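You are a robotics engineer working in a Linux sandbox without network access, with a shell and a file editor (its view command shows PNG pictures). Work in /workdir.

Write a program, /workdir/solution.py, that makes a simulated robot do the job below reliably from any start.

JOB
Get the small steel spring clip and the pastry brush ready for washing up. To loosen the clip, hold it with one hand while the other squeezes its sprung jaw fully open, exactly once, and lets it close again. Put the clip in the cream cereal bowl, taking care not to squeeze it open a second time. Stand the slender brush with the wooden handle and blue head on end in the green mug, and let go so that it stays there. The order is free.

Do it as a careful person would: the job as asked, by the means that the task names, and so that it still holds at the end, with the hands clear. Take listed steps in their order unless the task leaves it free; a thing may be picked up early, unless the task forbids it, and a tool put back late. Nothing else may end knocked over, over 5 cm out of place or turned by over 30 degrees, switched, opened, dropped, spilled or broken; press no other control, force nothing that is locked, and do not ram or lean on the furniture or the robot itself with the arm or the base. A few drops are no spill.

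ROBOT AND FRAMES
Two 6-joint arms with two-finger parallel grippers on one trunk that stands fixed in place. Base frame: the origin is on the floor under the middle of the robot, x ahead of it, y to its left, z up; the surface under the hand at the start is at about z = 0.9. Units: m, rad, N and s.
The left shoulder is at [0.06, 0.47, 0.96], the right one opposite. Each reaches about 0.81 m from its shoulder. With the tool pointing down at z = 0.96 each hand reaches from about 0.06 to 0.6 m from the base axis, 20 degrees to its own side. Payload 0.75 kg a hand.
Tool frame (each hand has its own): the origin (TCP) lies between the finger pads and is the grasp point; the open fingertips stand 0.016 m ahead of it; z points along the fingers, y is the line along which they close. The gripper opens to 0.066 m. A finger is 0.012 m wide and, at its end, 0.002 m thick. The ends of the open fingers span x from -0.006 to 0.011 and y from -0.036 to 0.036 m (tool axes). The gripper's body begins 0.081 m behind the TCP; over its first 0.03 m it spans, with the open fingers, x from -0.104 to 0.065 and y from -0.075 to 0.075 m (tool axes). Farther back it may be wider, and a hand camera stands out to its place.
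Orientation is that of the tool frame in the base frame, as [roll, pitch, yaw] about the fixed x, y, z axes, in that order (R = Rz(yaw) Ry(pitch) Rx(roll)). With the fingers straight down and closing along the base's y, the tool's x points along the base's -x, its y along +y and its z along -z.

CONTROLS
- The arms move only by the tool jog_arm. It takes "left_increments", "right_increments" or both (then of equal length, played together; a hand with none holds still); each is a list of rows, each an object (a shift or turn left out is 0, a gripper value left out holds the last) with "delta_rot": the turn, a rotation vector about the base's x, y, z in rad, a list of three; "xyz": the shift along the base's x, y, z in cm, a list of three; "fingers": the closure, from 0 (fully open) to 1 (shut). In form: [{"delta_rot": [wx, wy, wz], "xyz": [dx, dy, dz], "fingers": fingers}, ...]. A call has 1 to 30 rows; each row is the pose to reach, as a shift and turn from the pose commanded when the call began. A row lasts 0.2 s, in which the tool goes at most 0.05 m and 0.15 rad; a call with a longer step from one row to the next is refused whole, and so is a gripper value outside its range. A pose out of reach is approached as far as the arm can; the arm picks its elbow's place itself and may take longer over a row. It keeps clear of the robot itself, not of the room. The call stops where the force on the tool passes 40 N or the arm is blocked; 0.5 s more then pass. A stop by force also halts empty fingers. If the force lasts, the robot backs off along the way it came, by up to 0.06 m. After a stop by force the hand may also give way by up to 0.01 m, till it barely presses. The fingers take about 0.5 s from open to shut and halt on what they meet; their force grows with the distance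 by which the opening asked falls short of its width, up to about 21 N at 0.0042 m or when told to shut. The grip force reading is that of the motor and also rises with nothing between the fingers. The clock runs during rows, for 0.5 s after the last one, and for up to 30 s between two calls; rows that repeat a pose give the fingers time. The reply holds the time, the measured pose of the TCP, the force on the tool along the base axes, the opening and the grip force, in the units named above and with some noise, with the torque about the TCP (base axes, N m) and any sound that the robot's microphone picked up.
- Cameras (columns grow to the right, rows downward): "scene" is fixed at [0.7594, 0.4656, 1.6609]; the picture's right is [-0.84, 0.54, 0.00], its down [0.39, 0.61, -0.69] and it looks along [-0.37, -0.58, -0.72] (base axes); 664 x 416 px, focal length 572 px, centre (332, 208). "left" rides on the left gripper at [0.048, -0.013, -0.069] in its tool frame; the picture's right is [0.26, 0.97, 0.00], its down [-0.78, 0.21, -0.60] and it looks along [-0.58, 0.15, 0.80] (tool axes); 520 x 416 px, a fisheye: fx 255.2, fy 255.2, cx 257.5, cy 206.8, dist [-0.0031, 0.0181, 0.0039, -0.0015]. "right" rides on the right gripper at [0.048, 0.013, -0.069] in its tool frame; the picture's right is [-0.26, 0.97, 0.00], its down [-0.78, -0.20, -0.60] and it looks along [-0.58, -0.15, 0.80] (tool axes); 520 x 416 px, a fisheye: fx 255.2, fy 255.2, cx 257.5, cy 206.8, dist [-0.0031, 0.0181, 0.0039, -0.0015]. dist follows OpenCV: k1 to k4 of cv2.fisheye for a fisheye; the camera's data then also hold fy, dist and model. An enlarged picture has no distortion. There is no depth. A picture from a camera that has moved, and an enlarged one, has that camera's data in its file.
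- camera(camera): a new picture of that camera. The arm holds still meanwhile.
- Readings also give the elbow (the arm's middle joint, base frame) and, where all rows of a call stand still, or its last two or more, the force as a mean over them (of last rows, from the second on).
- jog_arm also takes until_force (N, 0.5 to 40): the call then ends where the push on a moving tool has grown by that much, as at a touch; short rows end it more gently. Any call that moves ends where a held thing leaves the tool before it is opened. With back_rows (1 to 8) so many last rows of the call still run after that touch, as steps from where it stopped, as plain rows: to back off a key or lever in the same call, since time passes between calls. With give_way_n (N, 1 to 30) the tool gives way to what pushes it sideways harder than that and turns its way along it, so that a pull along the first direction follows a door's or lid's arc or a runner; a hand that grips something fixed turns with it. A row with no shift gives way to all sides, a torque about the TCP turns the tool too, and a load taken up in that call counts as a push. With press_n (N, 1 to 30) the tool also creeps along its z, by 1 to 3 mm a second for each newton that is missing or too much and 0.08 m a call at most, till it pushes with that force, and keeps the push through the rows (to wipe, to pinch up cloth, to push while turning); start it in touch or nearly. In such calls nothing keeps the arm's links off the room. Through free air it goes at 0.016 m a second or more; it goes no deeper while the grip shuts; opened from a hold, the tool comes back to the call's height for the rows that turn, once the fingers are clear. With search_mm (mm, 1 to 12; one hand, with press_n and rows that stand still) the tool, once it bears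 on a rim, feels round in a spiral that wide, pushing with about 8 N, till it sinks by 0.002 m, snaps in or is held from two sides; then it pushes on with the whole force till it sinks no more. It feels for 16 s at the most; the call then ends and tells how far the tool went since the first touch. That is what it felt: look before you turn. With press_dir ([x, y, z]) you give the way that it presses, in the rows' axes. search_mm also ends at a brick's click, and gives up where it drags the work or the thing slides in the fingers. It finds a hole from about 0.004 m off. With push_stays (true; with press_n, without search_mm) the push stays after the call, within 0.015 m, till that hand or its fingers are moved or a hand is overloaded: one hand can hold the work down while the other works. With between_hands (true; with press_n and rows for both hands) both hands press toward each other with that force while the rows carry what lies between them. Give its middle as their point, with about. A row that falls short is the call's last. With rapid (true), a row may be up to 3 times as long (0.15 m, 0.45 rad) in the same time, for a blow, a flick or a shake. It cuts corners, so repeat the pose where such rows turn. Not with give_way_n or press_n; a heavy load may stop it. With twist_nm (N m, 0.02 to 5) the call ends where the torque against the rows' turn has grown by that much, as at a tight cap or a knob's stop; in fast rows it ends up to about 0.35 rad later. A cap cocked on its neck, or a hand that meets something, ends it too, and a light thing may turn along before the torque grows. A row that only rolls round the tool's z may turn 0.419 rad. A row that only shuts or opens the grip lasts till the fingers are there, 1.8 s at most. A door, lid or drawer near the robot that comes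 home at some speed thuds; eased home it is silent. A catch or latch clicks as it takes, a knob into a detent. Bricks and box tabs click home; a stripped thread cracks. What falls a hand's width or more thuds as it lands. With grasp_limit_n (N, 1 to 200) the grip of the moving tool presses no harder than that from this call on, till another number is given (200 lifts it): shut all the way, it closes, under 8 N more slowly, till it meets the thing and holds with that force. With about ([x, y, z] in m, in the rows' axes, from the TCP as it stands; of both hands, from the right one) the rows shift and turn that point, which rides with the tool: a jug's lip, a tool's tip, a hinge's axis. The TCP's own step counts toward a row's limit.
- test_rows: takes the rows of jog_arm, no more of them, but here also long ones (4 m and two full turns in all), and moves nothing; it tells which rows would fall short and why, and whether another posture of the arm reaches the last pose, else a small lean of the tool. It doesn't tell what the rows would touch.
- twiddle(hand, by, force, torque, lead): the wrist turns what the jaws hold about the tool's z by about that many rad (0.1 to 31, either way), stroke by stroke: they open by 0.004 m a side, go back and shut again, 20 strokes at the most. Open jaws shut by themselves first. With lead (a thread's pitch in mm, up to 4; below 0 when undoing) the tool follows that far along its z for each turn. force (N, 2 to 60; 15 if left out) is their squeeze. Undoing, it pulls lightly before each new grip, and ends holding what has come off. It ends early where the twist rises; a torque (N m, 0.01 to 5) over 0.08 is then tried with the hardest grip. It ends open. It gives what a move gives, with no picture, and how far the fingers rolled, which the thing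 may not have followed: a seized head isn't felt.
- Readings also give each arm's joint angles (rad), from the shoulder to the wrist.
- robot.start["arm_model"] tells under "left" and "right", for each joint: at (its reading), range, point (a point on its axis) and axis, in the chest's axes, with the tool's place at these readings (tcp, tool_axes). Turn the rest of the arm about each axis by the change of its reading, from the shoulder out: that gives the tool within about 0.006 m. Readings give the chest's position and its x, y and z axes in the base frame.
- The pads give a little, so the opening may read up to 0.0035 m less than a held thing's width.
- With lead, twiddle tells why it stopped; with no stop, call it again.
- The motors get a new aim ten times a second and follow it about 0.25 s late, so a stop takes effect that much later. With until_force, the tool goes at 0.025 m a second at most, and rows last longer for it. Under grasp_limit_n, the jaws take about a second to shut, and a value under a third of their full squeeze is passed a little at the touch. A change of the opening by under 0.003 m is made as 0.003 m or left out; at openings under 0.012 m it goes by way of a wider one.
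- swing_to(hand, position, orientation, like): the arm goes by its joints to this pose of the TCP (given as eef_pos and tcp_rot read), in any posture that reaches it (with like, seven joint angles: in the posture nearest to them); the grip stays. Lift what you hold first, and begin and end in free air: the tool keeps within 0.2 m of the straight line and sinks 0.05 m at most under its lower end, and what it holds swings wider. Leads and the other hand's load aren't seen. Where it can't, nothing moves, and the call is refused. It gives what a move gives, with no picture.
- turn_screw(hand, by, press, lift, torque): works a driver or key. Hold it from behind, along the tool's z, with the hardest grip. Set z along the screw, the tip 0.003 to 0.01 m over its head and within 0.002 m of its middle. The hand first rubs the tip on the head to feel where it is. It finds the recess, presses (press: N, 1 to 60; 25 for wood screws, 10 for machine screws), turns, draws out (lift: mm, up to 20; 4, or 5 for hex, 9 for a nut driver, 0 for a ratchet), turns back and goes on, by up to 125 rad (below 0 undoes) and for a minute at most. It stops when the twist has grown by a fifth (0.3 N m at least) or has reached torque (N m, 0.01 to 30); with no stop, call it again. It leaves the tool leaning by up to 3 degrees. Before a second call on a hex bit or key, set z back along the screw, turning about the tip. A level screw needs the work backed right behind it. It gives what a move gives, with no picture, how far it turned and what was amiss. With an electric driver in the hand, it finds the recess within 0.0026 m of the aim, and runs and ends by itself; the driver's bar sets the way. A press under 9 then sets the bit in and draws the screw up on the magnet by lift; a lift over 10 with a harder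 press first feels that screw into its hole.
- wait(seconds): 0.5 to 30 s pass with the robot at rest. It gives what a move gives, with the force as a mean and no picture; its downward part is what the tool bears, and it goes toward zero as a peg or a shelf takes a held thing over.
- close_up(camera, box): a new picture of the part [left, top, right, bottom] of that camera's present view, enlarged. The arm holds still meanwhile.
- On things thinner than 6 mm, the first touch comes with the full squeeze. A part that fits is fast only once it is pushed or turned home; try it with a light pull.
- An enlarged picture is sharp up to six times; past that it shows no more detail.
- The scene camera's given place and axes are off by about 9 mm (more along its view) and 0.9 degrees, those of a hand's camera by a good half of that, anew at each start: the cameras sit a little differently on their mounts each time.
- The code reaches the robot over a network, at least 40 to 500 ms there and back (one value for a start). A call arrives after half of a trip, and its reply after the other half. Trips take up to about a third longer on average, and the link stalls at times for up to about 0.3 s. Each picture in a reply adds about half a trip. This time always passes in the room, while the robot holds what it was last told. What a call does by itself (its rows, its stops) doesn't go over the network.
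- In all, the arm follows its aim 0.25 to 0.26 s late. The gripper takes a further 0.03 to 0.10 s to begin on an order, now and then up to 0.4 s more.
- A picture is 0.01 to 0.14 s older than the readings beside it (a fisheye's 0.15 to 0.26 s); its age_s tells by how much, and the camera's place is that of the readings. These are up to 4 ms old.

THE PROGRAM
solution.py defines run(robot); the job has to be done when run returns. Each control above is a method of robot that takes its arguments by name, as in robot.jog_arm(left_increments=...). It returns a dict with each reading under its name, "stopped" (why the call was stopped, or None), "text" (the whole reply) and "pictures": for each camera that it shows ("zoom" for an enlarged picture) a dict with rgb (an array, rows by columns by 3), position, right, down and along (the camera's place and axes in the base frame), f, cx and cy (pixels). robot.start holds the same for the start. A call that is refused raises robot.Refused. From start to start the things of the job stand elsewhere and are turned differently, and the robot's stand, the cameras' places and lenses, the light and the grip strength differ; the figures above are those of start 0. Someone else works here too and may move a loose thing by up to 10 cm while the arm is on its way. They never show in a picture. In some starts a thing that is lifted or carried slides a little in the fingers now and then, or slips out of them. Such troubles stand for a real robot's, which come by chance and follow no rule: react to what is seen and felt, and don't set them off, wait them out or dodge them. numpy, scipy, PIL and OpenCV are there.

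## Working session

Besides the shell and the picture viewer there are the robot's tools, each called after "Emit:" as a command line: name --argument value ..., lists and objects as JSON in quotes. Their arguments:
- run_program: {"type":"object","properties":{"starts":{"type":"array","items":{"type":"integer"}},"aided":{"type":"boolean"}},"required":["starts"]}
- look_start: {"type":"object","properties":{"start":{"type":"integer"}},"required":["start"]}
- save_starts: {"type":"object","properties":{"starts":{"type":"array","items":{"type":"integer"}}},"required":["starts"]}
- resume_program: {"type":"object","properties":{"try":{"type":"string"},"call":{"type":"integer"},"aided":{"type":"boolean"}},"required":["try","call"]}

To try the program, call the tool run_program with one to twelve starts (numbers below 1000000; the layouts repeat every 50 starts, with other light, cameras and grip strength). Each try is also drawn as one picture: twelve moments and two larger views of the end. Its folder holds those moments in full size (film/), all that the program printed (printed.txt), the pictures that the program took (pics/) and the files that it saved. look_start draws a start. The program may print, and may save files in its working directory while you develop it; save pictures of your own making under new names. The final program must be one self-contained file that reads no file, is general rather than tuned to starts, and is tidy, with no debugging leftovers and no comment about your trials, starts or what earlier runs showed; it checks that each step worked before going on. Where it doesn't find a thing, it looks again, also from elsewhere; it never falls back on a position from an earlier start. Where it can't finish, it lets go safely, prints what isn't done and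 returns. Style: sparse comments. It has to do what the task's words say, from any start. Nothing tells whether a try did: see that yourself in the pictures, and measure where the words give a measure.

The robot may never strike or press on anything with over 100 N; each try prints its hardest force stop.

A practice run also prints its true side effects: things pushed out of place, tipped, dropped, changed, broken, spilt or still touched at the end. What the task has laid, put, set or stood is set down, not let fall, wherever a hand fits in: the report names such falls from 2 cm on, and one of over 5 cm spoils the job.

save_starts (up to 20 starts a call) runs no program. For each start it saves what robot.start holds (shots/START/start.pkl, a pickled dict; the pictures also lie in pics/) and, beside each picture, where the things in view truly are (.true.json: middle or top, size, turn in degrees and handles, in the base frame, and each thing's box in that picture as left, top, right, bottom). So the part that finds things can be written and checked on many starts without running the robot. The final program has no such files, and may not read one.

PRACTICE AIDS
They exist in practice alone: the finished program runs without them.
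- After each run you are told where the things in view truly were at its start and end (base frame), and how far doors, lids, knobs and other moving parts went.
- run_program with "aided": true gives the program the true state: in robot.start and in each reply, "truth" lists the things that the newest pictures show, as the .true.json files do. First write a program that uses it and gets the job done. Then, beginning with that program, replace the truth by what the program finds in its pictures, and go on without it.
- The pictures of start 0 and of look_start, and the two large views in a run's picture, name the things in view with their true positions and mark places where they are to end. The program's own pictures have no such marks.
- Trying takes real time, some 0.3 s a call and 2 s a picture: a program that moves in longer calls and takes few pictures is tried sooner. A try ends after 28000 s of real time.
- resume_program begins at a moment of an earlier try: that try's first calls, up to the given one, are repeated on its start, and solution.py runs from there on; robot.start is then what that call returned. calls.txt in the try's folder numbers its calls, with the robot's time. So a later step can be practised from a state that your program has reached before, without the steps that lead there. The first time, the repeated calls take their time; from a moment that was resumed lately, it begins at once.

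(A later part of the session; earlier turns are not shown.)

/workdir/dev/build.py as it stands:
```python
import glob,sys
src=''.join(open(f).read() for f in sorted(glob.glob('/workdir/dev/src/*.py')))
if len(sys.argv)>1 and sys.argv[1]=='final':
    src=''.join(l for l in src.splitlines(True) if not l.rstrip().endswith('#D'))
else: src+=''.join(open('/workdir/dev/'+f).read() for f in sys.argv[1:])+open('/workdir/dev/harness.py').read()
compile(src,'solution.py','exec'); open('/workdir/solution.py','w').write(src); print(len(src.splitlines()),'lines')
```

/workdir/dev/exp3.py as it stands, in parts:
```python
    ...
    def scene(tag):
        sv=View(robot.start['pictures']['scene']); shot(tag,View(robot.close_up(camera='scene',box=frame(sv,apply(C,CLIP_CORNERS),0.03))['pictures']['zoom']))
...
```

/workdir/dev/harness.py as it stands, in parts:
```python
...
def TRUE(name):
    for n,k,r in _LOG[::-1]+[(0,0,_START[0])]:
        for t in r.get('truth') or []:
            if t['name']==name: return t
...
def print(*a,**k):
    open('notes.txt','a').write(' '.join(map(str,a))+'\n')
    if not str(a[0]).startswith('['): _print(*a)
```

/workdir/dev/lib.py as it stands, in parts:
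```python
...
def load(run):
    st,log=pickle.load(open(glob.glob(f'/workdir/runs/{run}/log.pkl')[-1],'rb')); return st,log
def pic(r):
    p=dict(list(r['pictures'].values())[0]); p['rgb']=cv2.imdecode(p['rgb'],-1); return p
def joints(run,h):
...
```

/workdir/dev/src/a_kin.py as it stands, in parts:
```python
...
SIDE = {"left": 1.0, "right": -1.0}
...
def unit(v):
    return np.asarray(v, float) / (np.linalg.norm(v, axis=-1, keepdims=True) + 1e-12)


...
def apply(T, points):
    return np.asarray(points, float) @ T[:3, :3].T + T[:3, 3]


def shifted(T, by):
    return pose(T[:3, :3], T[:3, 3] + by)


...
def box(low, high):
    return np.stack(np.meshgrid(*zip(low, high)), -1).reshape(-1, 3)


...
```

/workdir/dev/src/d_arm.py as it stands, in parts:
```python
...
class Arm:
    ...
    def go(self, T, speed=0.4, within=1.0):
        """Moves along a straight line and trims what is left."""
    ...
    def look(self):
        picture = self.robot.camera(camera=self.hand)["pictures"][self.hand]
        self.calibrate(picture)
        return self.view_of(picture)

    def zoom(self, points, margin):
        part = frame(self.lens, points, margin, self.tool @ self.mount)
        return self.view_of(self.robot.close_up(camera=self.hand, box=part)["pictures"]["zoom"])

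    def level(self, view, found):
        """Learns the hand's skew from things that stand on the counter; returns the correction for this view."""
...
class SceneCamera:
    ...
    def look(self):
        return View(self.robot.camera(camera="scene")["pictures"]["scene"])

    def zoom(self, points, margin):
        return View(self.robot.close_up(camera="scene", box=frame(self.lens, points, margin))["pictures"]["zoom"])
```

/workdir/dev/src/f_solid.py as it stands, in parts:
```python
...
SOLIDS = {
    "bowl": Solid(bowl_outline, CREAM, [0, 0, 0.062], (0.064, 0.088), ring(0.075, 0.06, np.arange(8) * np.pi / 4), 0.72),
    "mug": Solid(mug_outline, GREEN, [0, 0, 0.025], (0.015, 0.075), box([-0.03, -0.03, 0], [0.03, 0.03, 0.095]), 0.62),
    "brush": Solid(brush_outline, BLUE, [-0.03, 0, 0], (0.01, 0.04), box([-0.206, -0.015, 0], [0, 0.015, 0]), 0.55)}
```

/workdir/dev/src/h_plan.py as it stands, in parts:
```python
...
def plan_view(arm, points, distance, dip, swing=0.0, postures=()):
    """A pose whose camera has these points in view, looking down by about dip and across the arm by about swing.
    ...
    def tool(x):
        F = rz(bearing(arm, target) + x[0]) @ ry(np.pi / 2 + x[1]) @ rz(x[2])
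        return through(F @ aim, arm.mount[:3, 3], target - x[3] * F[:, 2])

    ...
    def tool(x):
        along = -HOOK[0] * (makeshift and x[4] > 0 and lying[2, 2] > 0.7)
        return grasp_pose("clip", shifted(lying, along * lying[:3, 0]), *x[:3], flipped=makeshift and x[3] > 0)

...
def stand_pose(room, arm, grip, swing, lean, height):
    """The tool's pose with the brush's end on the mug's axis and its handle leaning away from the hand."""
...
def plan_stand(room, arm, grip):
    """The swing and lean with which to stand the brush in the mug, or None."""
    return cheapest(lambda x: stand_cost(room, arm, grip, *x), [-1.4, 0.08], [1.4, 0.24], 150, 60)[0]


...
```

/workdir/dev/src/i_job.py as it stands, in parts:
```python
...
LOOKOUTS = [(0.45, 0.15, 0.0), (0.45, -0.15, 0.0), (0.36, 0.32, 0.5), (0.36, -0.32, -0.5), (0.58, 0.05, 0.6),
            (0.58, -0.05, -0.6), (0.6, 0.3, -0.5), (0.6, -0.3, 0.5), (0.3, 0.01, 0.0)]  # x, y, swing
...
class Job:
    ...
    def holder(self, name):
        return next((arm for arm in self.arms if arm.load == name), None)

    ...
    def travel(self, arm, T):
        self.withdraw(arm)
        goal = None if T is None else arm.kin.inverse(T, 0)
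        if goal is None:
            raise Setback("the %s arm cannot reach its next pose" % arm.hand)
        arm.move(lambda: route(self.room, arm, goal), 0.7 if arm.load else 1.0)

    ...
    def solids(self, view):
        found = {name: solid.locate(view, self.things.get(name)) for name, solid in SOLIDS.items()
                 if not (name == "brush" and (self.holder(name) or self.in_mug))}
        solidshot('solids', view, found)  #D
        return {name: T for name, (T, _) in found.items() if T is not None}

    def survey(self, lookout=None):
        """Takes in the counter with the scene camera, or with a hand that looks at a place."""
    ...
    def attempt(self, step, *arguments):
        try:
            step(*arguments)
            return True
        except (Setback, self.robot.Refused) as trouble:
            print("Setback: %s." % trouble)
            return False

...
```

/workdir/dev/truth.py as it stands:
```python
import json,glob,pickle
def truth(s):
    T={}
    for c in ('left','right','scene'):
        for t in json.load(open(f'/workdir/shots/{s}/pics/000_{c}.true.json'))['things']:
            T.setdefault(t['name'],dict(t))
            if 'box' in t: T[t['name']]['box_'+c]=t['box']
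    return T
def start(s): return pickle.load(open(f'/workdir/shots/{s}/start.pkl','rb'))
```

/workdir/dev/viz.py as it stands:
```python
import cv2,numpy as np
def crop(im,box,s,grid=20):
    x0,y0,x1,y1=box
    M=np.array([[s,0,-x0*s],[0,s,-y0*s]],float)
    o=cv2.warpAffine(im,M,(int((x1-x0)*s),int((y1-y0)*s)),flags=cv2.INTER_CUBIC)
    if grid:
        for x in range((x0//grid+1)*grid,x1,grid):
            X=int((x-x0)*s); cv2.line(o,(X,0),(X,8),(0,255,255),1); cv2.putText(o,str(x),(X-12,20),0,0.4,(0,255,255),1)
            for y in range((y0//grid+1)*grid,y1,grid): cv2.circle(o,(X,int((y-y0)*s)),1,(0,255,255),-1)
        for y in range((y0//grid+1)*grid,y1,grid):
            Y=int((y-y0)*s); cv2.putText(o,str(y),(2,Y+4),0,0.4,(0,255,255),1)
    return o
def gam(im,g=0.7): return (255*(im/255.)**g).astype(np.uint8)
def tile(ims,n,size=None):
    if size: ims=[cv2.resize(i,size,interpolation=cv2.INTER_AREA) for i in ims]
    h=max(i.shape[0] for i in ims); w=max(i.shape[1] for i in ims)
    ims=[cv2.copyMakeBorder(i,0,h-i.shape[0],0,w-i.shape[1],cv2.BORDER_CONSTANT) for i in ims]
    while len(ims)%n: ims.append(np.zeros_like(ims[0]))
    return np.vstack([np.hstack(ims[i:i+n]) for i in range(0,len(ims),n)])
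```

Emit:
run_program --starts '[0,8,13]' --aided true

```text
start 0: the program ran to its end; ended at 1017 s after 405 calls; force stops 0; side effects: none; picture: runs/009_start0/film.png
truly, at the start (base frame, m): wire hanging clip middle [0.418, 0.168, 0.906], turned -23.0 degrees; clip jaw middle [0.409, 0.145, 0.925], turned to -20.0 degrees (shut -20.0, open 24.0); used cereal bowl middle [0.643, 0.074, 0.934], turned -23.0 degrees; oil brush middle [0.305, -0.085, 0.906], turned 126.0 degrees; used mug middle [0.534, -0.099, 0.947], turned 4.0 degrees; used teaspoon middle [0.56, 0.26, 0.907], turned -10.0 degrees; burnt milk pan middle [0.565, -0.35, 0.949], turned -82.0 degrees; cutlery unit drawer middle [0.498, 0.17, 0.777], slid to 0.0 (shut 0.0, open 0.565)
truly, at the end (base frame, m): wire hanging clip middle [0.64, 0.091, 0.928], turned 105.0 degrees; clip jaw middle [0.648, 0.065, 0.914], turned to -20.0 degrees (shut -20.0, open 24.0); used cereal bowl middle [0.643, 0.074, 0.934], turned -23.0 degrees; oil brush middle [0.546, -0.108, 1.0], turned -170.0 degrees; mug top [0.514, -0.107, 0.907], turned 12.0 degrees; dial middle [0.565, -0.56, 0.948], turned to 0.0 degrees (shut 0.0, open 355.0); kitchen timer middle [0.565, -0.56, 0.917], turned -90.0 degrees; burnt milk pan middle [0.565, -0.35, 0.949], turned -82.0 degrees; used teaspoon middle [0.56, 0.26, 0.907], turned -10.0 degrees
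truly, parts that move: clip jaw turns from -20 (shut) to 24 (open) degrees: -20 at the start, -20 to 24 on the way, -20 at the end; cutlery unit drawer slides from 0 (shut) to 565 (open) mm: 0 at the start, 0 to 0 on the way, 0 at the end; dial turns from 0 (shut) to 355 (open) degrees: 0 at the start, 0 to 0 on the way, 0 at the end; soap pump slides from 0 (shut) to 11 (open) mm: -0 at the start, -0 to -0 on the way, -0 at the end; kettle lid turns from 0 (shut) to 82 (open) degrees: -0 at the start, -0 to -0 on the way, -0 at the end
Setback: the right hand did not get where it was sent.
Setback: the brush is nowhere to be seen.
Setback: the brush is nowhere to be seen.
Setback: the brush is nowhere to be seen.
Setback: the brush is nowhere to be seen.
Setback: the brush is nowhere to be seen.
Setback: the brush is nowhere to be seen.
Setback: the brush is nowhere to be seen.
Setback: the brush is nowhere to be seen.
Setback: the brush is nowhere to be seen.
Setback: the brush is nowhere to be seen.
Setback: the brush is nowhere to be seen.
Not done: the brush in the mug.

start 8: the program ran to its end; ended at 923 s after 347 calls; force stops 0; side effects: none; picture: runs/009_start8/film.png
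truly, at the start (base frame, m): wire hanging clip middle [0.386, 0.194, 0.906], turned -27.0 degrees; clip jaw middle [0.375, 0.172, 0.925], turned to -20.0 degrees (shut -20.0, open 24.0); used cereal bowl middle [0.684, 0.179, 0.934], turned 88.0 degrees; oil brush middle [0.328, -0.122, 0.906], turned -41.0 degrees; used mug middle [0.496, 0.001, 0.947], turned 115.0 degrees; burnt milk pan middle [0.565, -0.25, 0.949], turned -82.0 degrees; used teaspoon middle [0.56, 0.36, 0.907], turned -10.0 degrees; cutlery unit drawer middle [0.498, 0.27, 0.777], slid to 0.0 (shut 0.0, open 0.565)
truly, at the end (base frame, m): wire hanging clip middle [0.692, 0.188, 0.924], turned -146.0 degrees; clip jaw middle [0.671, 0.166, 0.915], turned to -20.0 degrees (shut -20.0, open 24.0); used cereal bowl middle [0.684, 0.179, 0.934], turned 88.0 degrees; oil brush middle [0.522, -0.024, 0.998], turned 95.0 degrees; mug top [0.521, 0.009, 0.907], turned 102.0 degrees; dial middle [0.565, -0.46, 0.948], turned to 0.0 degrees (shut 0.0, open 355.0); used teaspoon middle [0.56, 0.36, 0.907], turned -10.0 degrees
truly, parts that move: clip jaw turns from -20 (shut) to 24 (open) degrees: -20 at the start, -20 to 24 on the way, -20 at the end; cutlery unit drawer slides from 0 (shut) to 565 (open) mm: 0 at the start, 0 to 0 on the way, 0 at the end; dial turns from 0 (shut) to 355 (open) degrees: 0 at the start, 0 to 0 on the way, 0 at the end; kettle lid turns from 0 (shut) to 82 (open) degrees: -0 at the start, -0 to -0 on the way, -0 at the end; kettle switch turns from 0 (shut) to 14 (open) degrees: 0 at the start, 0 to 0 on the way, 0 at the end
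Setback: the brush lies otherwise than expected.
Setback: the brush has left the right hand.
Setback: the mug stands otherwise than expected.
Setback: the right hand does not see the brush.
Setback: the left hand did not get where it was sent.
Setback: the brush is nowhere to be seen.
Setback: the brush is nowhere to be seen.
Setback: the brush is nowhere to be seen.
Setback: the brush is nowhere to be seen.
Setback: no hand can get at the brush.
Setback: the brush is nowhere to be seen.
Setback: the brush is nowhere to be seen.
Not done: the brush in the mug.

start 13: the program ran to its end; ended at 540 s after 180 calls; force stops 0; side effects: none; picture: runs/009_start13/film.png
truly, at the start (base frame, m): wire hanging clip middle [0.383, 0.024, 0.906], turned -65.0 degrees; clip jaw middle [0.361, 0.013, 0.925], turned to -20.0 degrees (shut -20.0, open 24.0); used cereal bowl middle [0.621, 0.136, 0.934], turned -175.0 degrees; oil brush middle [0.308, -0.204, 0.906], turned -89.0 degrees; used mug middle [0.491, -0.114, 0.947], turned 143.0 degrees; burnt milk pan middle [0.565, -0.35, 0.949], turned -82.0 degrees; sponge middle [0.665, -0.115, 0.916]; used teaspoon middle [0.56, 0.26, 0.907], turned -10.0 degrees
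truly, at the end (base frame, m): wire hanging clip middle [0.63, 0.145, 0.923], turned -164.0 degrees; clip jaw middle [0.603, 0.131, 0.915], turned to -20.0 degrees (shut -20.0, open 24.0); used cereal bowl middle [0.623, 0.138, 0.934], turned -170.0 degrees; oil brush middle [0.564, -0.083, 0.97], turned -153.0 degrees; dial middle [0.565, -0.56, 0.948], turned to 0.0 degrees (shut 0.0, open 355.0); burnt milk pan middle [0.565, -0.35, 0.949], turned -82.0 degrees; kitchen timer middle [0.565, -0.56, 0.917], turned -90.0 degrees; used teaspoon middle [0.56, 0.26, 0.907], turned -10.0 degrees
truly, parts that move: clip jaw turns from -20 (shut) to 24 (open) degrees: -20 at the start, -20 to 24 on the way, -20 at the end; dial turns from 0 (shut) to 355 (open) degrees: 0 at the start, 0 to 0 on the way, 0 at the end; cutlery unit drawer slides from 0 (shut) to 565 (open) mm: 0 at the start, 0 to 0 on the way, 0 at the end
Setback: the brush has left the right hand.
Setback: the brush lies otherwise than expected.
Setback: no hand can get at the brush.
Setback: no hand can get at the brush.
Setback: the brush lies otherwise than expected.
Setback: no hand can get at the brush.
Setback: the brush lies otherwise than expected.
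Setback: no hand can get at the brush.
Setback: no hand can get at the brush.
Setback: the brush lies otherwise than expected.
Setback: no hand can get at the brush.
Setback: no hand can get at the brush.
Not done: the brush in the mug.
```

```bash
cd /workdir/runs; grep -v ' go ' 009_start0/notes.txt | head -70 | cut -c1-330; grep ' go ' 009_start0/notes.txt | head -40
```

```text
[1 0s] survey None {'bowl': array([0.64 , 0.063, 0.9  ]), 'mug': array([ 0.516, -0.107,  0.9  ]), 'brush': array([ 0.246, -0.013,  0.901])} None
[4 14s] survey (0.45, -0.15, 0.0) {'bowl': array([0.668, 0.072, 0.9  ]), 'mug': array([ 0.52 , -0.102,  0.9  ]), 'brush': array([0.244, 0.022, 0.902])} [-2.435  0.594  0.   ]
[7 22s] survey (0.45, 0.15, 0.0) {'bowl': array([0.63 , 0.072, 0.9  ]), 'brush': array([0.235, 0.012, 0.903])} [-2.804  0.593  0.   ]
[8 22s] survey None {'bowl': array([0.639, 0.063, 0.9  ]), 'mug': array([ 0.516, -0.107,  0.9  ]), 'brush': array([ 0.246, -0.013,  0.901])} None
[9 22s] take clip False left 0.1421
[12 35s] update clip [-2.907 17.998 -7.249] [-10.854   3.681  -2.085]
[16 48s] update clip [-2.377 -2.607  8.697] [-0.335 -2.122 -1.915]
[19 55s] update clip [-0.845 -1.348 -2.444] [ 9.277 -4.499 -0.471]
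[21 62s] closed 0.012
[23 66s] grip 0.5931 0.0119 [0.27  0.137 8.365] [  0.745 -19.623  -0.008]
[25 80s] grip 0.5616 0.0119 [ 0.921 -0.181  7.758] [  3.645 -23.2     1.404]
[25 80s] room -1 0.0086
[27 88s] meet 0.493 [-2.4   13.368  7.947] [ 1.655 -0.188  1.176]
[31 96s] meet 0.6047 [0.978 0.313 2.788] [2.98  0.452 0.769]
[34 103s] meet 0.6299 [ 0.541 -0.272  1.841] [ 0.945 -0.124 -0.223]
[36 109s] close 0.1667 0.0377 0.0342 0.0119 [ 1.723 -0.713 -1.417]
[37 111s] close 0.3333 0.0338 0.0328 0.0118 [-0.037  0.281 -0.306]
[38 113s] close 0.5 0.0297 0.0263 0.0118 [ 0.669 -0.225  0.869]
[39 113s] jaw 0.5 0.5691 5.3
[40 117s] close 0.6667 0.0255 0.0242 0.0118 [-0.06  -0.134  0.458]
[41 118s] SOUND heard thud
[41 118s] close 0.8333 0.0212 0.0207 0.0118 [ 0.953 -0.185  0.094]
[42 118s] jaw 0.8333 0.5171 16.1
[43 122s] close 1.0 0.0168 0.0155 0.0118 [ 0.499  0.478 -0.158]
[45 124s] jaw 1.0 0.5469 24.0
[45 124s] full 0.0148
[46 128s] close 0.8333 0.0212 0.0214 0.0116 [-1.115  2.181 -4.277]
[47 130s] close 0.6667 0.0255 0.0259 0.0116 [ 1.248 -0.992 -1.367]
[48 132s] close 0.5 0.0297 0.0302 0.0116 [-0.189 -0.214 -0.51 ]
[49 133s] close 0.3333 0.0338 0.0344 0.0116 [-0.134 -0.199 -1.079]
[50 135s] close 0.1667 0.0377 0.0378 0.0116 [-0.553  0.593  0.55 ]
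[51 137s] close 0.0 0.0415 0.0559 0.0116 [-1.517  1.079 -0.081]
[54 145s] grip 0.5669 0.0116 [ 0.852 -0.202  6.801] [  3.08  -24.621   2.115]
[57 162s] update bowl [ 3.684 11.906 -4.343] [-0.257  0.09  -0.14 ]
[58 162s] grip 0.561 0.0116 [0.52  0.147 6.579] [ -1.568 -24.53    0.617]
[62 172s] update bowl [-2.134 -2.022 -0.025] [ 0.453 -0.041  0.225]
[63 172s] grip 0.5525 0.0116 [ 0.36  -0.002  8.454] [  1.531 -25.572   2.153]
[64 178s] drop [ 0.003 -0.     0.044]
[65 178s] {'name': 'wire hanging clip', 'centre': [0.655, 0.078, 0.947], 'size': [0.016, 0.032, 0.085], 'yaw': -79.0, 'tilt': 40, 'foot_top_z': [0.907, 0.987]}
[69 188s] update bowl [ 1.282  1.926 -0.475] [-0.072  0.04  -0.005]
[70 188s] take brush False right -0.0475
[75 211s] update brush [-8.723 16.678  8.924] [ 0.262  0.167 -3.2  ]
[79 220s] update brush [ 4.096 -3.026  5.717] [-0.391 -0.101 -0.409]
[81 222s] update brush [ 1.516 -0.424 -3.837] [-2.001 -1.232  0.024]
[83 226s] closed 0.016
[88 242s] update mug [  4.325  -6.903 -15.863] [ 0.954 -0.243 -0.184]
[88 242s] watch 0.7336 tip-mug [ -6.826   9.295 136.676] offset [6.6   0.243 8.752] [ 0.685 -1.271  0.571] mid [ 16.14   17.194 236.772] ('TRUE', array([ 30.956,   3.256, 224.   ]), 76, array([ 40.956,   6.256, 262.   ]))
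[92 248s] update mug [-6.953  0.477 -8.457] [ 0.963 -0.264  2.021]
[92 248s] watch 0.7341 tip-mug [ -1.232   1.334 115.62 ] offset [ 7.674 -0.843  8.123] [0.241 0.053 0.866] mid [ 21.854   9.109 215.698] ('TRUE', array([ 37.956,  -5.744, 203.   ]), 76, array([ 47.956,  -2.744, 240.   ]))
[98 260s] low ('TRUE', array([ 31.607,  -1.258, 103.   ]), 65, array([ 48.607,   3.742, 137.   ]))
Setback: the right hand did not get where it was sent.
[101 265s] survey None {'bowl': array([0.639, 0.063, 0.9  ]), 'mug': array([ 0.514, -0.114,  0.9  ])} None
[104 274s] survey (0.45, 0.15, 0.0) {'bowl': array([0.627, 0.071, 0.9  ]), 'mug': array([ 0.495, -0.101,  0.9  ])} [-3.751  1.128  0.007]
[107 281s] survey (0.45, -0.15, 0.0) {'bowl': array([0.644, 0.066, 0.9  ]), 'mug': array([ 0.511, -0.109,  0.9  ])} [-2.737  0.985  0.007]
[110 288s] survey (0.36, 0.32, 0.5) {'mug': array([ 0.526, -0.118,  0.9  ])} [-3.772  1.168  0.008]
[113 294s] survey (0.36, -0.32, -0.5) {} [-2.737  0.985  0.007]
[116 303s] survey (0.58, 0.05, 0.6) {'bowl': array([0.645, 0.071, 0.9  ]), 'mug': array([ 0.512, -0.105,  0.9  ])} [-3.696  1.336  0.014]
[119 313s] survey (0.58, -0.05, -0.6) {'bowl': array([0.638, 0.075, 0.9  ]), 'mug': array([ 0.505, -0.104,  0.9  ])} [-2.845  0.861  0.003]
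[122 321s] survey (0.6, 0.3, -0.5) {'bowl': array([0.69 , 0.361, 0.9  ]), 'mug': array([ 0.487, -0.144,  0.9  ])} [-4.82   1.746  0.014]
[125 328s] survey (0.6, -0.3, 0.5) {'mug': array([ 0.524, -0.109,  0.9  ])} [-2.703  0.926  0.006]
[128 337s] survey (0.3, 0.01, 0.0) {'bowl': array([0.651, 0.052, 0.9  ]), 'mug': array([ 0.513, -0.124,  0.9  ])} [-4.791  1.71   0.013]
Setback: the brush is nowhere to be seen.
[129 337s] survey None {'bowl': array([0.639, 0.063, 0.9  ]), 'mug': array([ 0.514, -0.114,  0.9  ])} None
[131 342s] survey (0.45, 0.15, 0.0) {'bowl': array([0.633, 0.067, 0.9  ]), 'mug': array([ 0.5  , -0.113,  0.9  ])} [-4.622  1.552  0.009]
[134 349s] survey (0.45, -0.15, 0.0) {'bowl': array([0.647, 0.063, 0.9  ]), 'mug': array([ 0.513, -0.109,  0.9  ])} [-2.716  1.114  0.01 ]
[137 356s] survey (0.36, 0.32, 0.5) {'bowl': array([0.665, 0.054, 0.9  ])} [-4.587  1.641  0.013]
[140 362s] survey (0.36, -0.32, -0.5) {} [-2.716  1.114  0.01 ]
[143 371s] survey (0.58, 0.05, 0.6) {'bowl': array([0.645, 0.07 , 0.9  ]), 'mug': array([ 0.512, -0.108,  0.9  ])} [-4.138  1.496  0.014]
[146 380s] survey (0.58, -0.05, -0.6) {'bowl': array([0.637, 0.072, 0.9  ]), 'mug': array([ 0.504, -0.105,  0.9  ])} [-2.777  0.772  0.001]
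[149 389s] survey (0.6, 0.3, -0.5) {'bowl': array([0.619, 0.063, 0.9  ]), 'mug': array([ 0.483, -0.128,  0.9  ])} [-4.128  1.468  0.013]
[13 43s] go left [ 0.546  0.086 -3.415]
[15 48s] go left [-0.1    1.287  3.407]
[18 55s] go left [0.554 0.87  0.077]
[20 60s] go left [-0.548 -0.386  0.693]
[22 66s] go left [ 0.703 -1.622 -3.824]
[29 94s] go right [-0.535  0.353 -1.986]
[30 96s] go right [-0.23  -0.965  1.12 ]
[33 103s] go right [-0.469  0.091 -0.351]
[35 107s] go right [-0.442  0.718 -1.354]
[52 140s] go right [ 0.108 -0.082  2.687]
[59 167s] go left [ 0.838 -1.841 -2.997]
[61 172s] go left [-0.573  0.717 -0.438]
[64 178s] go left [0.46  0.321 0.531]
[67 185s] go left [-1.068 -2.934  7.093]
[76 214s] go right [0.019 0.124 0.806]
[78 220s] go right [-0.188 -0.499  1.933]
[80 222s] go right [-0.049 -0.652 -0.706]
[82 224s] go right [-0.856 -0.753 -1.136]
[84 230s] go right [1.069 0.55  0.052]
[90 246s] go right [-0.588  0.635  0.324]
[91 248s] go right [-0.588  0.635  0.324]
[93 250s] go right [ 0.34  -0.964  1.593]
[97 260s] go right [-1.196  0.641  3.42 ]
[100 265s] go right [  0.901  -5.208 -31.239]
```

View /workdir/runs/009_start0/film.png

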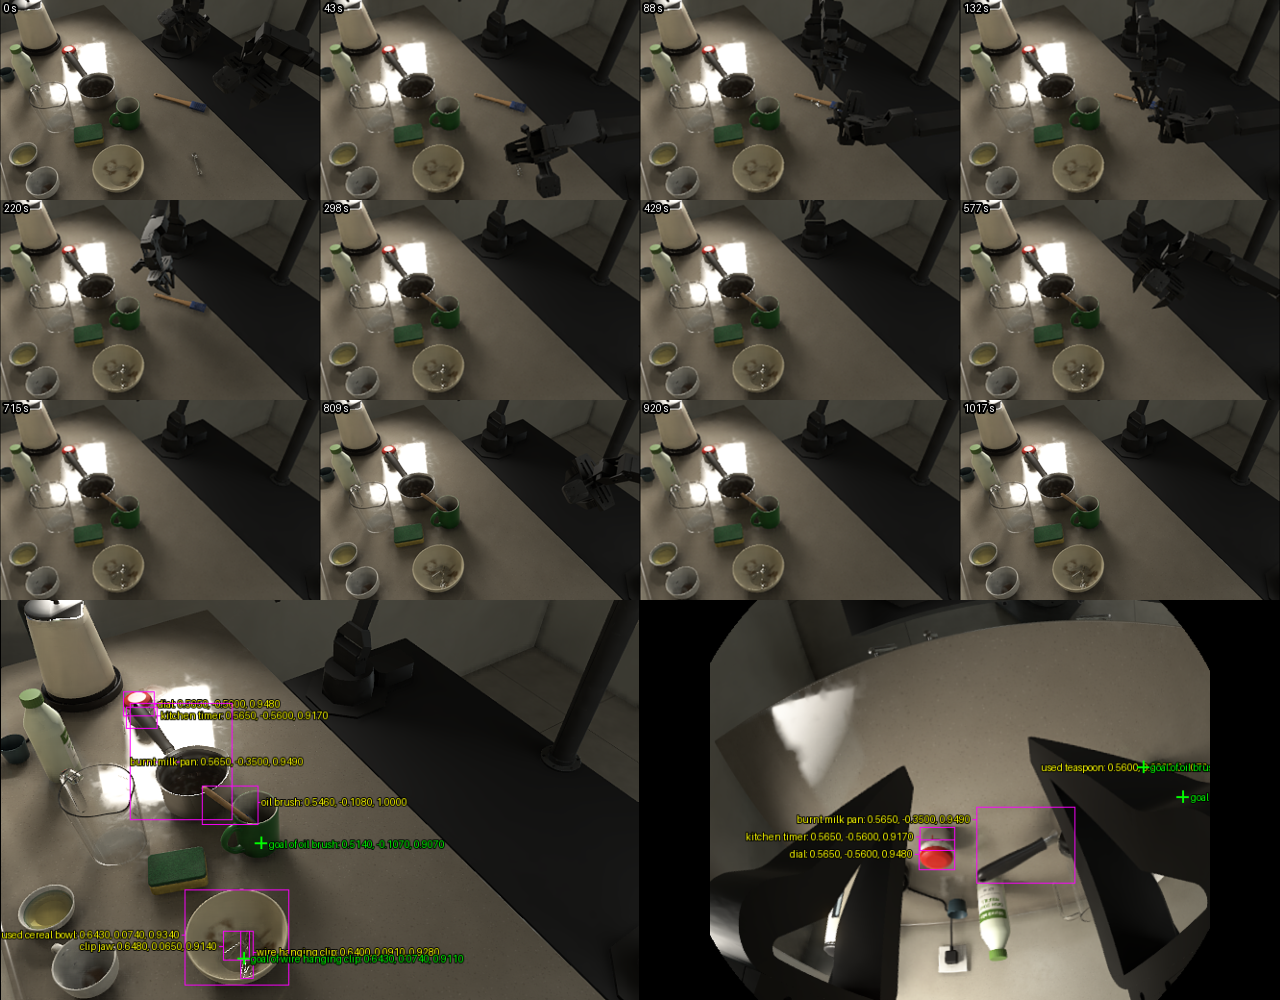

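```bash
cd /workdir/dev; cat > pics.py <<'E'
from lib import *
# pics.py run call call ...  -> v.png
st,log=load(sys.argv[1]); ims=[]
for c in sys.argv[3:]:
    im=gam(pic(log[int(c)-1][2])['rgb'][:,:,::-1],0.55).copy(); cv2.putText(im,c,(5,25),0,0.8,(0,255,255),2); ims.append(im)
cv2.imwrite('v.png',tile(ims,int(sys.argv[2])))
E
cat > jl.py <<'E'
from lib import *
np.set_printoptions(precision=3,suppress=True,linewidth=200)
h=sys.argv[2]
for i,t,n,qc,q,r in joints(sys.argv[1],h):
    if int(sys.argv[3])<=i<=int(sys.argv[4]): print(i,t,n,q,None if qc is None else qc-q,r[h+'_eef_pos'],r[h+'_force'],r[h+'_gripper_width'],r['stopped'])
E
python pics.py 009_start0 2 88 92 98 101; python jl.py 009_start0 right 82 104; grep -v ' go \|survey' ../runs/009_start8/notes.txt | tail -n +38| cut -c1-330; grep -v ' go ' ../runs/009_start13/notes.txt | tail -n +38| cut -c1-330
```

```text
82 223.9 6 [0.71  0.302 1.716 0.506 1.087 1.464] [-0.005  0.027 -0.015  0.014  0.003 -0.019] [0.3331, -0.1222, 0.9196] [0.4, 0.2, 6.5] 0.0398 None
83 225.9 4 [0.709 0.302 1.717 0.51  1.086 1.459] [-0.004  0.027 -0.016  0.01   0.004 -0.014] [0.3332, -0.1222, 0.9194] [-0.4, 0.4, 7.8] 0.016 None
84 229.9 17 [0.714 0.209 1.442 0.438 1.415 1.642] [-0.003 -0.016 -0.013  0.021  0.001 -0.016] [0.3347, -0.1208, 1.0369] [0.5, -0.6, -8.5] 0.016 None
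85 236.4 26 [ 0.738  0.424  0.829 -0.3    1.025  0.422] [ 0.006  0.007 -0.012 -0.026  0.003  0.012] [0.5464, -0.0951, 1.1802] [-18.4, -16.9, -14.6] 0.016 None
89 244.8 8 [ 0.723  0.408  0.939 -0.353  0.96   0.475] [ 0.006 -0.03  -0.009 -0.024  0.003  0.026] [0.5569, -0.1079, 1.1537] [17.7, 15.3, 7.5] 0.016 None
90 246.3 5 [ 0.73   0.407  0.932 -0.351  0.96   0.487] [ 0.009 -0.029 -0.018 -0.02   0.009  0.022] [0.554, -0.1042, 1.1573] [0.2, -1.5, -8.3] 0.016 None
91 247.9 5 [ 0.73   0.407  0.932 -0.351  0.96   0.485] [ 0.004 -0.019 -0.019 -0.021  0.01   0.016] [0.5539, -0.104, 1.1582] [-2.6, -1.2, -7.1] 0.016 None
93 250.4 6 [ 0.724  0.407  0.929 -0.344  0.96   0.476] [ 0.007  0.008 -0.018 -0.027  0.011  0.022] [0.5551, -0.1054, 1.1593] [-11.7, -9.9, -8.7] 0.016 None
94 254.4 17 [ 0.735  0.38   1.321 -0.517  0.613  0.707] [ 0.004  0.019 -0.011 -0.017  0.013  0.017] [0.5531, -0.1012, 1.0576] [2.3, 3.5, 10.0] 0.016 None
95 256.4 7 [ 0.726  0.389  1.314 -0.499  0.606  0.691] [ 0.     0.059 -0.01  -0.019  0.034  0.02 ] [0.5572, -0.1019, 1.0541] [-2.5, 1.5, 17.3] 0.016 None
96 258.1 5 [ 0.73   0.391  1.314 -0.511  0.62   0.709] [ 0.002  0.057  0.003 -0.015  0.042  0.011] [0.556, -0.1029, 1.053] [1.7, 3.2, 17.0] 0.016 None
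97 259.7 5 [ 0.728  0.384  1.318 -0.494  0.625  0.695] [-0.002  0.041  0.006 -0.023  0.039  0.011] [0.5538, -0.1042, 1.0531] [10.1, 13.9, 18.4] 0.0161 None
99 261.8 7 [ 0.719  0.408  1.346 -0.489  0.648  0.681] [ 0.007  0.017 -0.022 -0.028  0.016  0.025] [0.5529, -0.1132, 1.0237] [-8.7, -8.1, -2.1] 0.0454 None
100 264.8 12 [ 0.763  0.262  1.48  -0.494  0.75   0.691] [ 0.012 -0.02  -0.013 -0.028  0.021  0.032] [0.5052, -0.1334, 1.0406] [13.8, 10.8, -1.1] 0.0454 None
102 270.0 18 [ 0.037 -0.398  1.55   0.037  1.965  0.084] [ 0.023 -0.019  0.029 -0.018 -0.011  0.015] [0.2773, -0.4551, 1.1818] [8.8, 1.8, 7.6] 0.0454 None
[74 218s] update brush [-8.651  1.403 10.885] [ 1.178  1.561 -0.745]
[78 227s] update brush [63.219 65.299 -5.285] [-0.053 -0.448  2.014]
Setback: the brush lies otherwise than expected.
[79 231s] take brush False right 0.0412
[83 248s] update brush [1.531 2.988 6.396] [1.444 1.055 1.832]
[88 257s] update brush [ 0.351 -0.208 -3.916] [ 0.34   0.046 -0.608]
[90 260s] update brush [ 0.22  -0.406 -1.775] [ 0.436  0.362 -0.156]
[92 264s] closed 0.0157
[97 279s] update mug [ 14.929  -0.317 -13.096] [-0.335 -0.096 -1.571]
[97 279s] watch 0.7159 tip-mug [-13.866  24.687 136.485] offset [ -5.869 -18.603  14.931] [ 1.094  1.774 -3.202] mid [ -1.515  35.172 238.203] ('TRUE', array([  5.393,  23.314, 232.   ]), 82, array([  7.393,  28.314, 270.   ]))
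[102 289s] update mug [  7.613  16.949 -17.047] [-0.384  0.086 -0.044]
[102 289s] watch 0.7462 tip-mug [ -0.555   5.469 119.375] offset [ -6.173 -19.65   14.413] [ 0.901 -0.319 -1.79 ] mid [  6.73   17.105 221.456] ('TRUE', array([ 14.393,   3.314, 213.   ]), 82, array([ 14.393,   9.314, 251.   ]))
[104 294s] STOPPED stopped in row 8 (right hand): the held thing left the tool; the commanded pose is now the measured one
Setback: the brush has left the right hand.
[106 296s] take brush False left 0.9682
[110 311s] update brush [-0.296 -7.72  20.621] [-0.097 -0.033  1.57 ]
[114 319s] update brush [ 0.142 -0.16  -6.123] [-0.612 -0.337  0.104]
[119 327s] update brush [-0.406  1.201 -4.19 ] [-0.817 -0.38   0.109]
[121 332s] closed 0.0157
[127 351s] update mug [ 2.207  0.414 -2.157] [ 0.494 -0.076 -1.228]
[127 351s] watch 0.5582 tip-mug [  7.437  13.471 111.367] offset [-33.354   3.692  16.33 ] [ 7.14   9.966 -1.178] mid [ 34.977 -17.556 205.643] ('TRUE', array([ 11.967, -15.431, 219.   ]), 79, array([ 14.967, -23.431, 257.   ]))
[131 360s] update mug [ 33.354  -3.812 -16.102] [ 0.469 -0.176 -1.322]
[131 360s] watch 0.5746 tip-mug [  0.607   4.725 116.131] offset [-53.52   13.664  20.635] [5.613 7.744 1.048] mid [ 19.706 -23.147 213.432] ('TRUE', array([-19.033, -15.431, 230.   ]), 90, array([-24.033, -17.431, 269.   ]))
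Setback: the mug stands otherwise than expected.
[137 377s] update mug [ 53.594 -15.494 -21.918] [ 0.644 -0.205 -0.516]
Setback: the right hand does not see the brush.
[142 390s] update mug [  9.026 -15.989  -2.249] [-0.426  0.203 -1.034]
[142 390s] watch 0.5761 tip-mug [ 21.706  -8.488 155.89 ] offset [-19.329  12.684 -16.788] [ -7.921  -3.147 -12.892] mid [ 37.433  -2.855 257.526] ('TRUE', array([ 38.967,   4.569, 240.   ]), 95, array([ 33.967,  -4.431, 278.   ]))
[145 396s] update mug [ 18.258 -13.783  18.501] [-0.3   -0.131 -1.469]
[145 396s] watch 0.5576 tip-mug [  1.73    1.545 107.744] offset [-18.897  11.467 -11.538] [ -1.55    0.393 -13.349] mid [ 22.269  -4.708 208.481] ('TRUE', array([ 23.967,  -1.431, 198.   ]), 91, array([ 19.967, -13.431, 235.   ]))
[154 415s] low ('TRUE', array([  3.495, -29.175, 105.   ]), 111, array([  1.495, -42.175, 142.   ]))
Setback: the left hand did not get where it was sent.
Setback: the brush is nowhere to be seen.
Setback: the brush is nowhere to be seen.
Setback: the brush is nowhere to be seen.
Setback: the brush is nowhere to be seen.
[292 773s] take brush False left inf
[292 773s] take brush True left inf
Setback: no hand can get at the brush.
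Setback: the brush is nowhere to be seen.
Setback: the brush is nowhere to be seen.
Not done: the brush in the mug.
[347 923s] cpu 223.3532
[67 205s] drop [-0.001 -0.     0.041]
[68 205s] {'name': 'wire hanging clip', 'centre': [0.627, 0.143, 0.936], 'size': [0.016, 0.032, 0.085], 'yaw': -37.0, 'tilt': 47, 'foot_top_z': [0.895, 0.977]}
[72 215s] update bowl [ 1.015  2.524 -0.758] [ 0.029  0.713 -0.107]
[73 215s] take brush False right -0.0336
[78 240s] update brush [-0.909 -1.741 15.308] [0.353 0.123 0.243]
[82 250s] update brush [ 1.463  0.549 -3.244] [0.013 0.081 0.166]
[84 254s] update brush [ 0.761  0.704 -1.666] [-0.348 -0.011  0.142]
[86 259s] closed 0.0157
[91 275s] update mug [  5.003  -0.372 -17.27 ] [ 0.73  -0.608 -0.091]
[91 275s] watch 0.7055 tip-mug [ -4.236  15.451 133.552] offset [ 0.63  -9.332 12.995] [ 3.046 -0.08   6.661] mid [ 13.78   28.854 234.075] ('TRUE', array([ 23.625,  18.833, 228.   ]), 77, array([ 30.625,  25.833, 265.   ]))
[97 288s] update mug [ -0.021   9.    -13.91 ] [ 0.921 -0.833 -0.173]
[97 288s] watch 0.7442 tip-mug [ -7.231   9.458 117.521] offset [  3.218 -12.23   11.709] [ 1.472  1.645 -4.647] mid [ 15.982  20.497 217.262] ('TRUE', array([ 30.625,   4.833, 209.   ]), 76, array([ 38.625,  11.833, 247.   ]))
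[99 295s] STOPPED stopped in row 11 (right hand): the held thing left the tool; the commanded pose is now the measured one
Setback: the brush has left the right hand.
[101 298s] survey None {'bowl': array([0.617, 0.135, 0.9  ]), 'mug': array([ 0.5  , -0.122,  0.9  ])} None
[104 308s] survey (0.45, 0.15, 0.0) {'bowl': array([0.611, 0.143, 0.9  ]), 'mug': array([ 0.487, -0.109,  0.9  ]), 'brush': array([ 0.632, -0.312,  0.901])} [-3.129 -0.369  0.007]
[104 308s] take brush False left inf
[104 308s] take brush True right 2.1449
[109 324s] update brush [-29.554 170.041  -1.404] [  -3.634    2.512 -149.568]
Setback: the brush lies otherwise than expected.
[109 324s] take brush False left inf
[109 324s] take brush True left inf
Setback: no hand can get at the brush.
[110 324s] survey None {'bowl': array([0.618, 0.136, 0.9  ]), 'mug': array([ 0.499, -0.122,  0.9  ])} None
[113 338s] survey (0.45, 0.15, 0.0) {'bowl': array([0.61, 0.14, 0.9 ])} [-3.075 -0.353  0.008]
[116 348s] survey (0.45, -0.15, 0.0) {'bowl': array([0.6  , 0.108, 0.9  ]), 'mug': array([ 0.493, -0.134,  0.9  ])} [ 0.     2.661 -0.002]
[119 356s] survey (0.36, 0.32, 0.5) {'bowl': array([0.63 , 0.147, 0.9  ])} [-3.08  -0.334  0.008]
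[122 363s] survey (0.36, -0.32, -0.5) {} [ 0.     2.661 -0.002]
[125 372s] survey (0.58, 0.05, 0.6) {'bowl': array([0.623, 0.142, 0.9  ]), 'mug': array([ 0.499, -0.114,  0.9  ]), 'brush': array([ 0.623, -0.254,  0.902])} [-3.109 -0.428  0.006]
[125 372s] take brush False left inf
[125 372s] take brush True left inf
Setback: no hand can get at the brush.
[126 372s] survey None {'bowl': array([0.618, 0.135, 0.9  ]), 'mug': array([ 0.5  , -0.121,  0.9  ])} None
[128 380s] survey (0.45, 0.15, 0.0) {'bowl': array([0.606, 0.134, 0.9  ]), 'mug': array([ 0.479, -0.118,  0.9  ]), 'brush': array([ 0.618, -0.319,  0.9  ])} [-3.033 -0.551  0.002]
[128 380s] take brush False left inf
[128 380s] take brush True right 1.884
[132 391s] update brush [-24.831 207.6   -10.396] [   0.02    -0.019 -153.902]
Setback: the brush lies otherwise than expected.
[132 391s] take brush False left inf
[132 391s] take brush True left inf
Setback: no hand can get at the brush.
[133 391s] survey None {'bowl': array([0.618, 0.136, 0.9  ]), 'mug': array([ 0.5  , -0.121,  0.9  ])} None
[136 405s] survey (0.45, 0.15, 0.0) {'bowl': array([0.613, 0.14 , 0.9  ]), 'mug': array([ 0.488, -0.112,  0.9  ]), 'brush': array([ 0.647, -0.322,  0.9  ])} [-3.111 -0.575  0.002]
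[136 405s] take brush False left inf
[136 405s] take brush True right 2.2711
[140 416s] update brush [-61.322 229.313  -9.2  ] [   0.138   -0.2   -154.575]
Setback: the brush lies otherwise than expected.
[140 416s] take brush False left inf
[140 416s] take brush True left inf
Setback: no hand can get at the brush.
[141 416s] survey None {'bowl': array([0.618, 0.136, 0.9  ]), 'mug': array([ 0.5  , -0.122,  0.9  ])} None
[144 430s] survey (0.45, 0.15, 0.0) {'bowl': array([0.612, 0.138, 0.9  ])} [-3.09  -0.599  0.001]
[147 439s] survey (0.45, -0.15, 0.0) {'bowl': array([0.595, 0.105, 0.9  ]), 'mug': array([ 0.491, -0.135,  0.9  ])} [ 0.018  2.844 -0.002]
[150 446s] survey (0.36, 0.32, 0.5) {'mug': array([ 0.502, -0.11 ,  0.9  ])} [-3.158 -0.599  0.002]
[153 454s] survey (0.36, -0.32, -0.5) {} [ 0.018  2.844 -0.002]
[156 463s] survey (0.58, 0.05, 0.6) {'bowl': array([0.624, 0.142, 0.9  ]), 'mug': array([ 0.501, -0.115,  0.9  ]), 'brush': array([ 0.623, -0.247,  0.902])} [-3.24  -0.629  0.001]
[156 463s] take brush False left inf
[156 463s] take brush True left inf
Setback: no hand can get at the brush.
[157 463s] survey None {'bowl': array([0.618, 0.135, 0.9  ]), 'mug': array([ 0.5  , -0.121,  0.9  ])} None
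[159 471s] survey (0.45, 0.15, 0.0) {'bowl': array([0.607, 0.132, 0.9  ]), 'mug': array([ 0.479, -0.122,  0.9  ]), 'brush': array([ 0.62, -0.34,  0.9 ])} [-3.147 -0.741 -0.003]
[159 471s] take brush False right 3.3982
[159 471s] take brush True right 1.7538
[163 482s] update brush [-31.582 239.721 -12.491] [  -0.22    -0.198 -154.437]
Setback: the brush lies otherwise than expected.
[163 482s] take brush False left inf
[163 482s] take brush True left inf
Setback: no hand can get at the brush.
[164 482s] survey None {'bowl': array([0.618, 0.136, 0.9  ]), 'mug': array([ 0.5  , -0.122,  0.9  ])} None
[167 496s] survey (0.45, 0.15, 0.0) {'bowl': array([0.612, 0.139, 0.9  ])} [-3.085 -0.728 -0.003]
[170 504s] survey (0.45, -0.15, 0.0) {'bowl': array([0.598, 0.105, 0.9  ]), 'mug': array([ 0.491, -0.135,  0.9  ])} [-0.15   2.909 -0.006]
[173 512s] survey (0.36, 0.32, 0.5) {'mug': array([ 0.499, -0.11 ,  0.9  ])} [-3.155 -0.733 -0.002]
[176 520s] survey (0.36, -0.32, -0.5) {'bowl': array([0.607, 0.121, 0.9  ]), 'mug': array([ 0.496, -0.129,  0.9  ])} [-0.031  2.903 -0.003]
[179 532s] survey (0.58, 0.05, 0.6) {'bowl': array([0.632, 0.152, 0.9  ]), 'mug': array([ 0.513, -0.116,  0.9  ]), 'brush': array([ 0.65 , -0.239,  0.901])} [-3.311 -0.594  0.003]
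[179 532s] take brush False left inf
[179 532s] take brush True left inf
Setback: no hand can get at the brush.
Not done: the brush in the mug.
[180 540s] cpu 153.7182
```

View /workdir/dev/v.png

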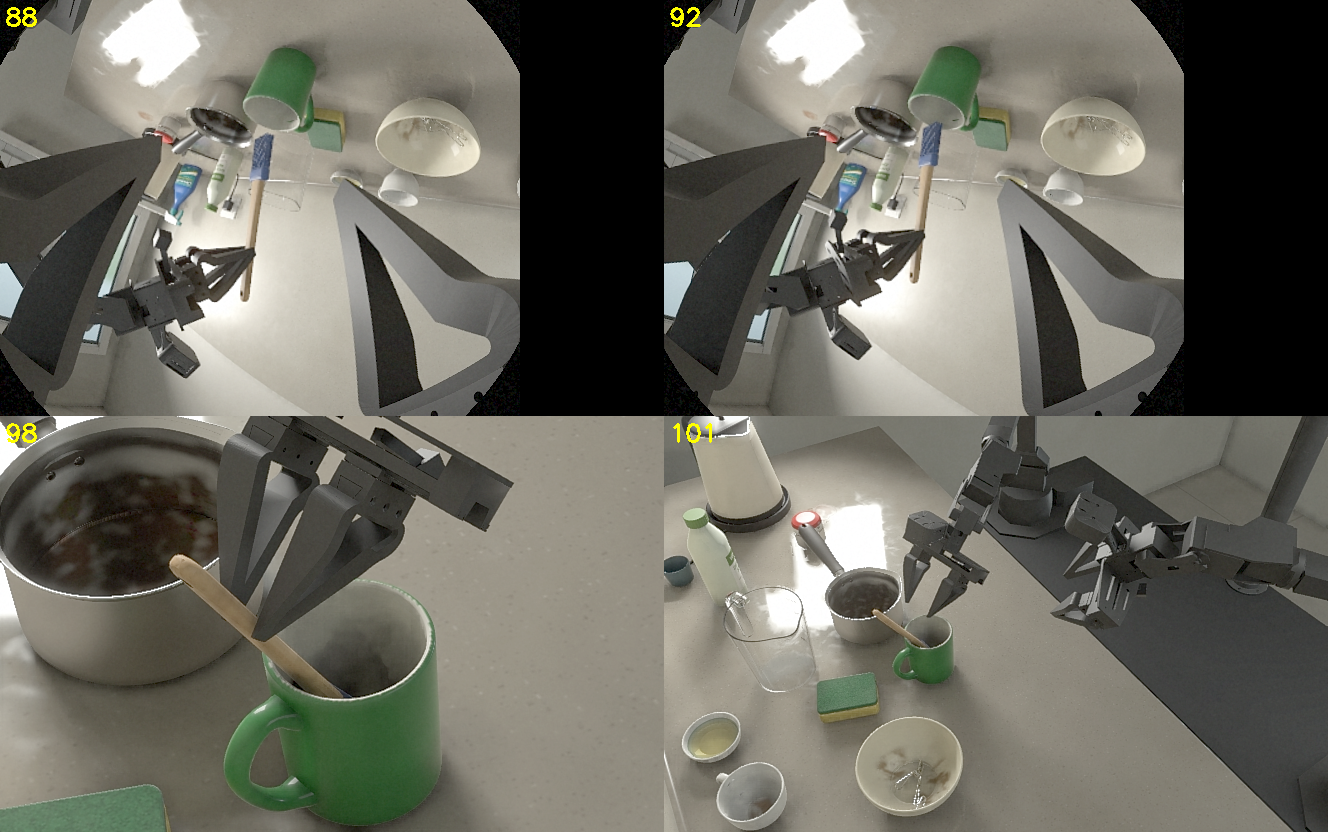

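```bash
cd /workdir/dev; cat > exp5.py <<'E'


def run(robot):
    import pickle
    job=Job(robot); out=[]
    def keep(v): return {k:x for k,x in v.__dict__.items() if k[0]!='_'}
    for lookout in (None, LOOKOUTS[0], LOOKOUTS[1]): job.survey(lookout)
    for _ in range(3):
        if not job.holder('brush'): job.attempt(job.brush_step)
    arm=job.holder('brush'); eye=arm.other; stance=plan_stand(job.room,arm,arm.grip); mug=job.things['mug'][:3,3]
    aim=lambda h:stand_pose(job.room,arm,arm.grip,*stance,h)
    back=-0.07*unit(aim(0)[:3,2]*[1,1,0])
    job.travel(arm,shifted(aim(0.135),back)); own0=arm.look()
    arm.go(aim(0.125)); own=arm.look()
    for swing,dist,dip in ((0,0.33,0.45),(-0.7,0.26,0.4)):
        job.travel(eye, plan_view(eye, mug + box([-0.04, -0.04, 0], [0.04, 0.04, 0.26]), dist, dip, swing*SIDE[eye.hand]))
        v=eye.look(); eye.level(v,job.solids(v)); B=arm.tool@arm.grip
        zm=eye.zoom(mug+SOLIDS['mug'].bounds,0.03); zb=eye.zoom(apply(B,SOLIDS['brush'].bounds),0.03)
        sc=job.scene.zoom(mug+box([-0.04, -0.04, 0], [0.04, 0.04, 0.33]),0.03)
        out.append(dict(views={k:keep(x) for k,x in dict(wide=v,zm=zm,zb=zb,scene=sc,own=own,own0=own0).items()},B=B,M=job.things['mug'],tool=arm.tool,q=arm.q,b=TRUE('oil brush'),m=TRUE('used mug'),top=TRUE('mug top'),skews=(arm.kin.skew,eye.kin.skew)))
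    pickle.dump(out,open('obs.pkl','wb'))
E
python build.py exp5.py
```

```text
1743 lines
```

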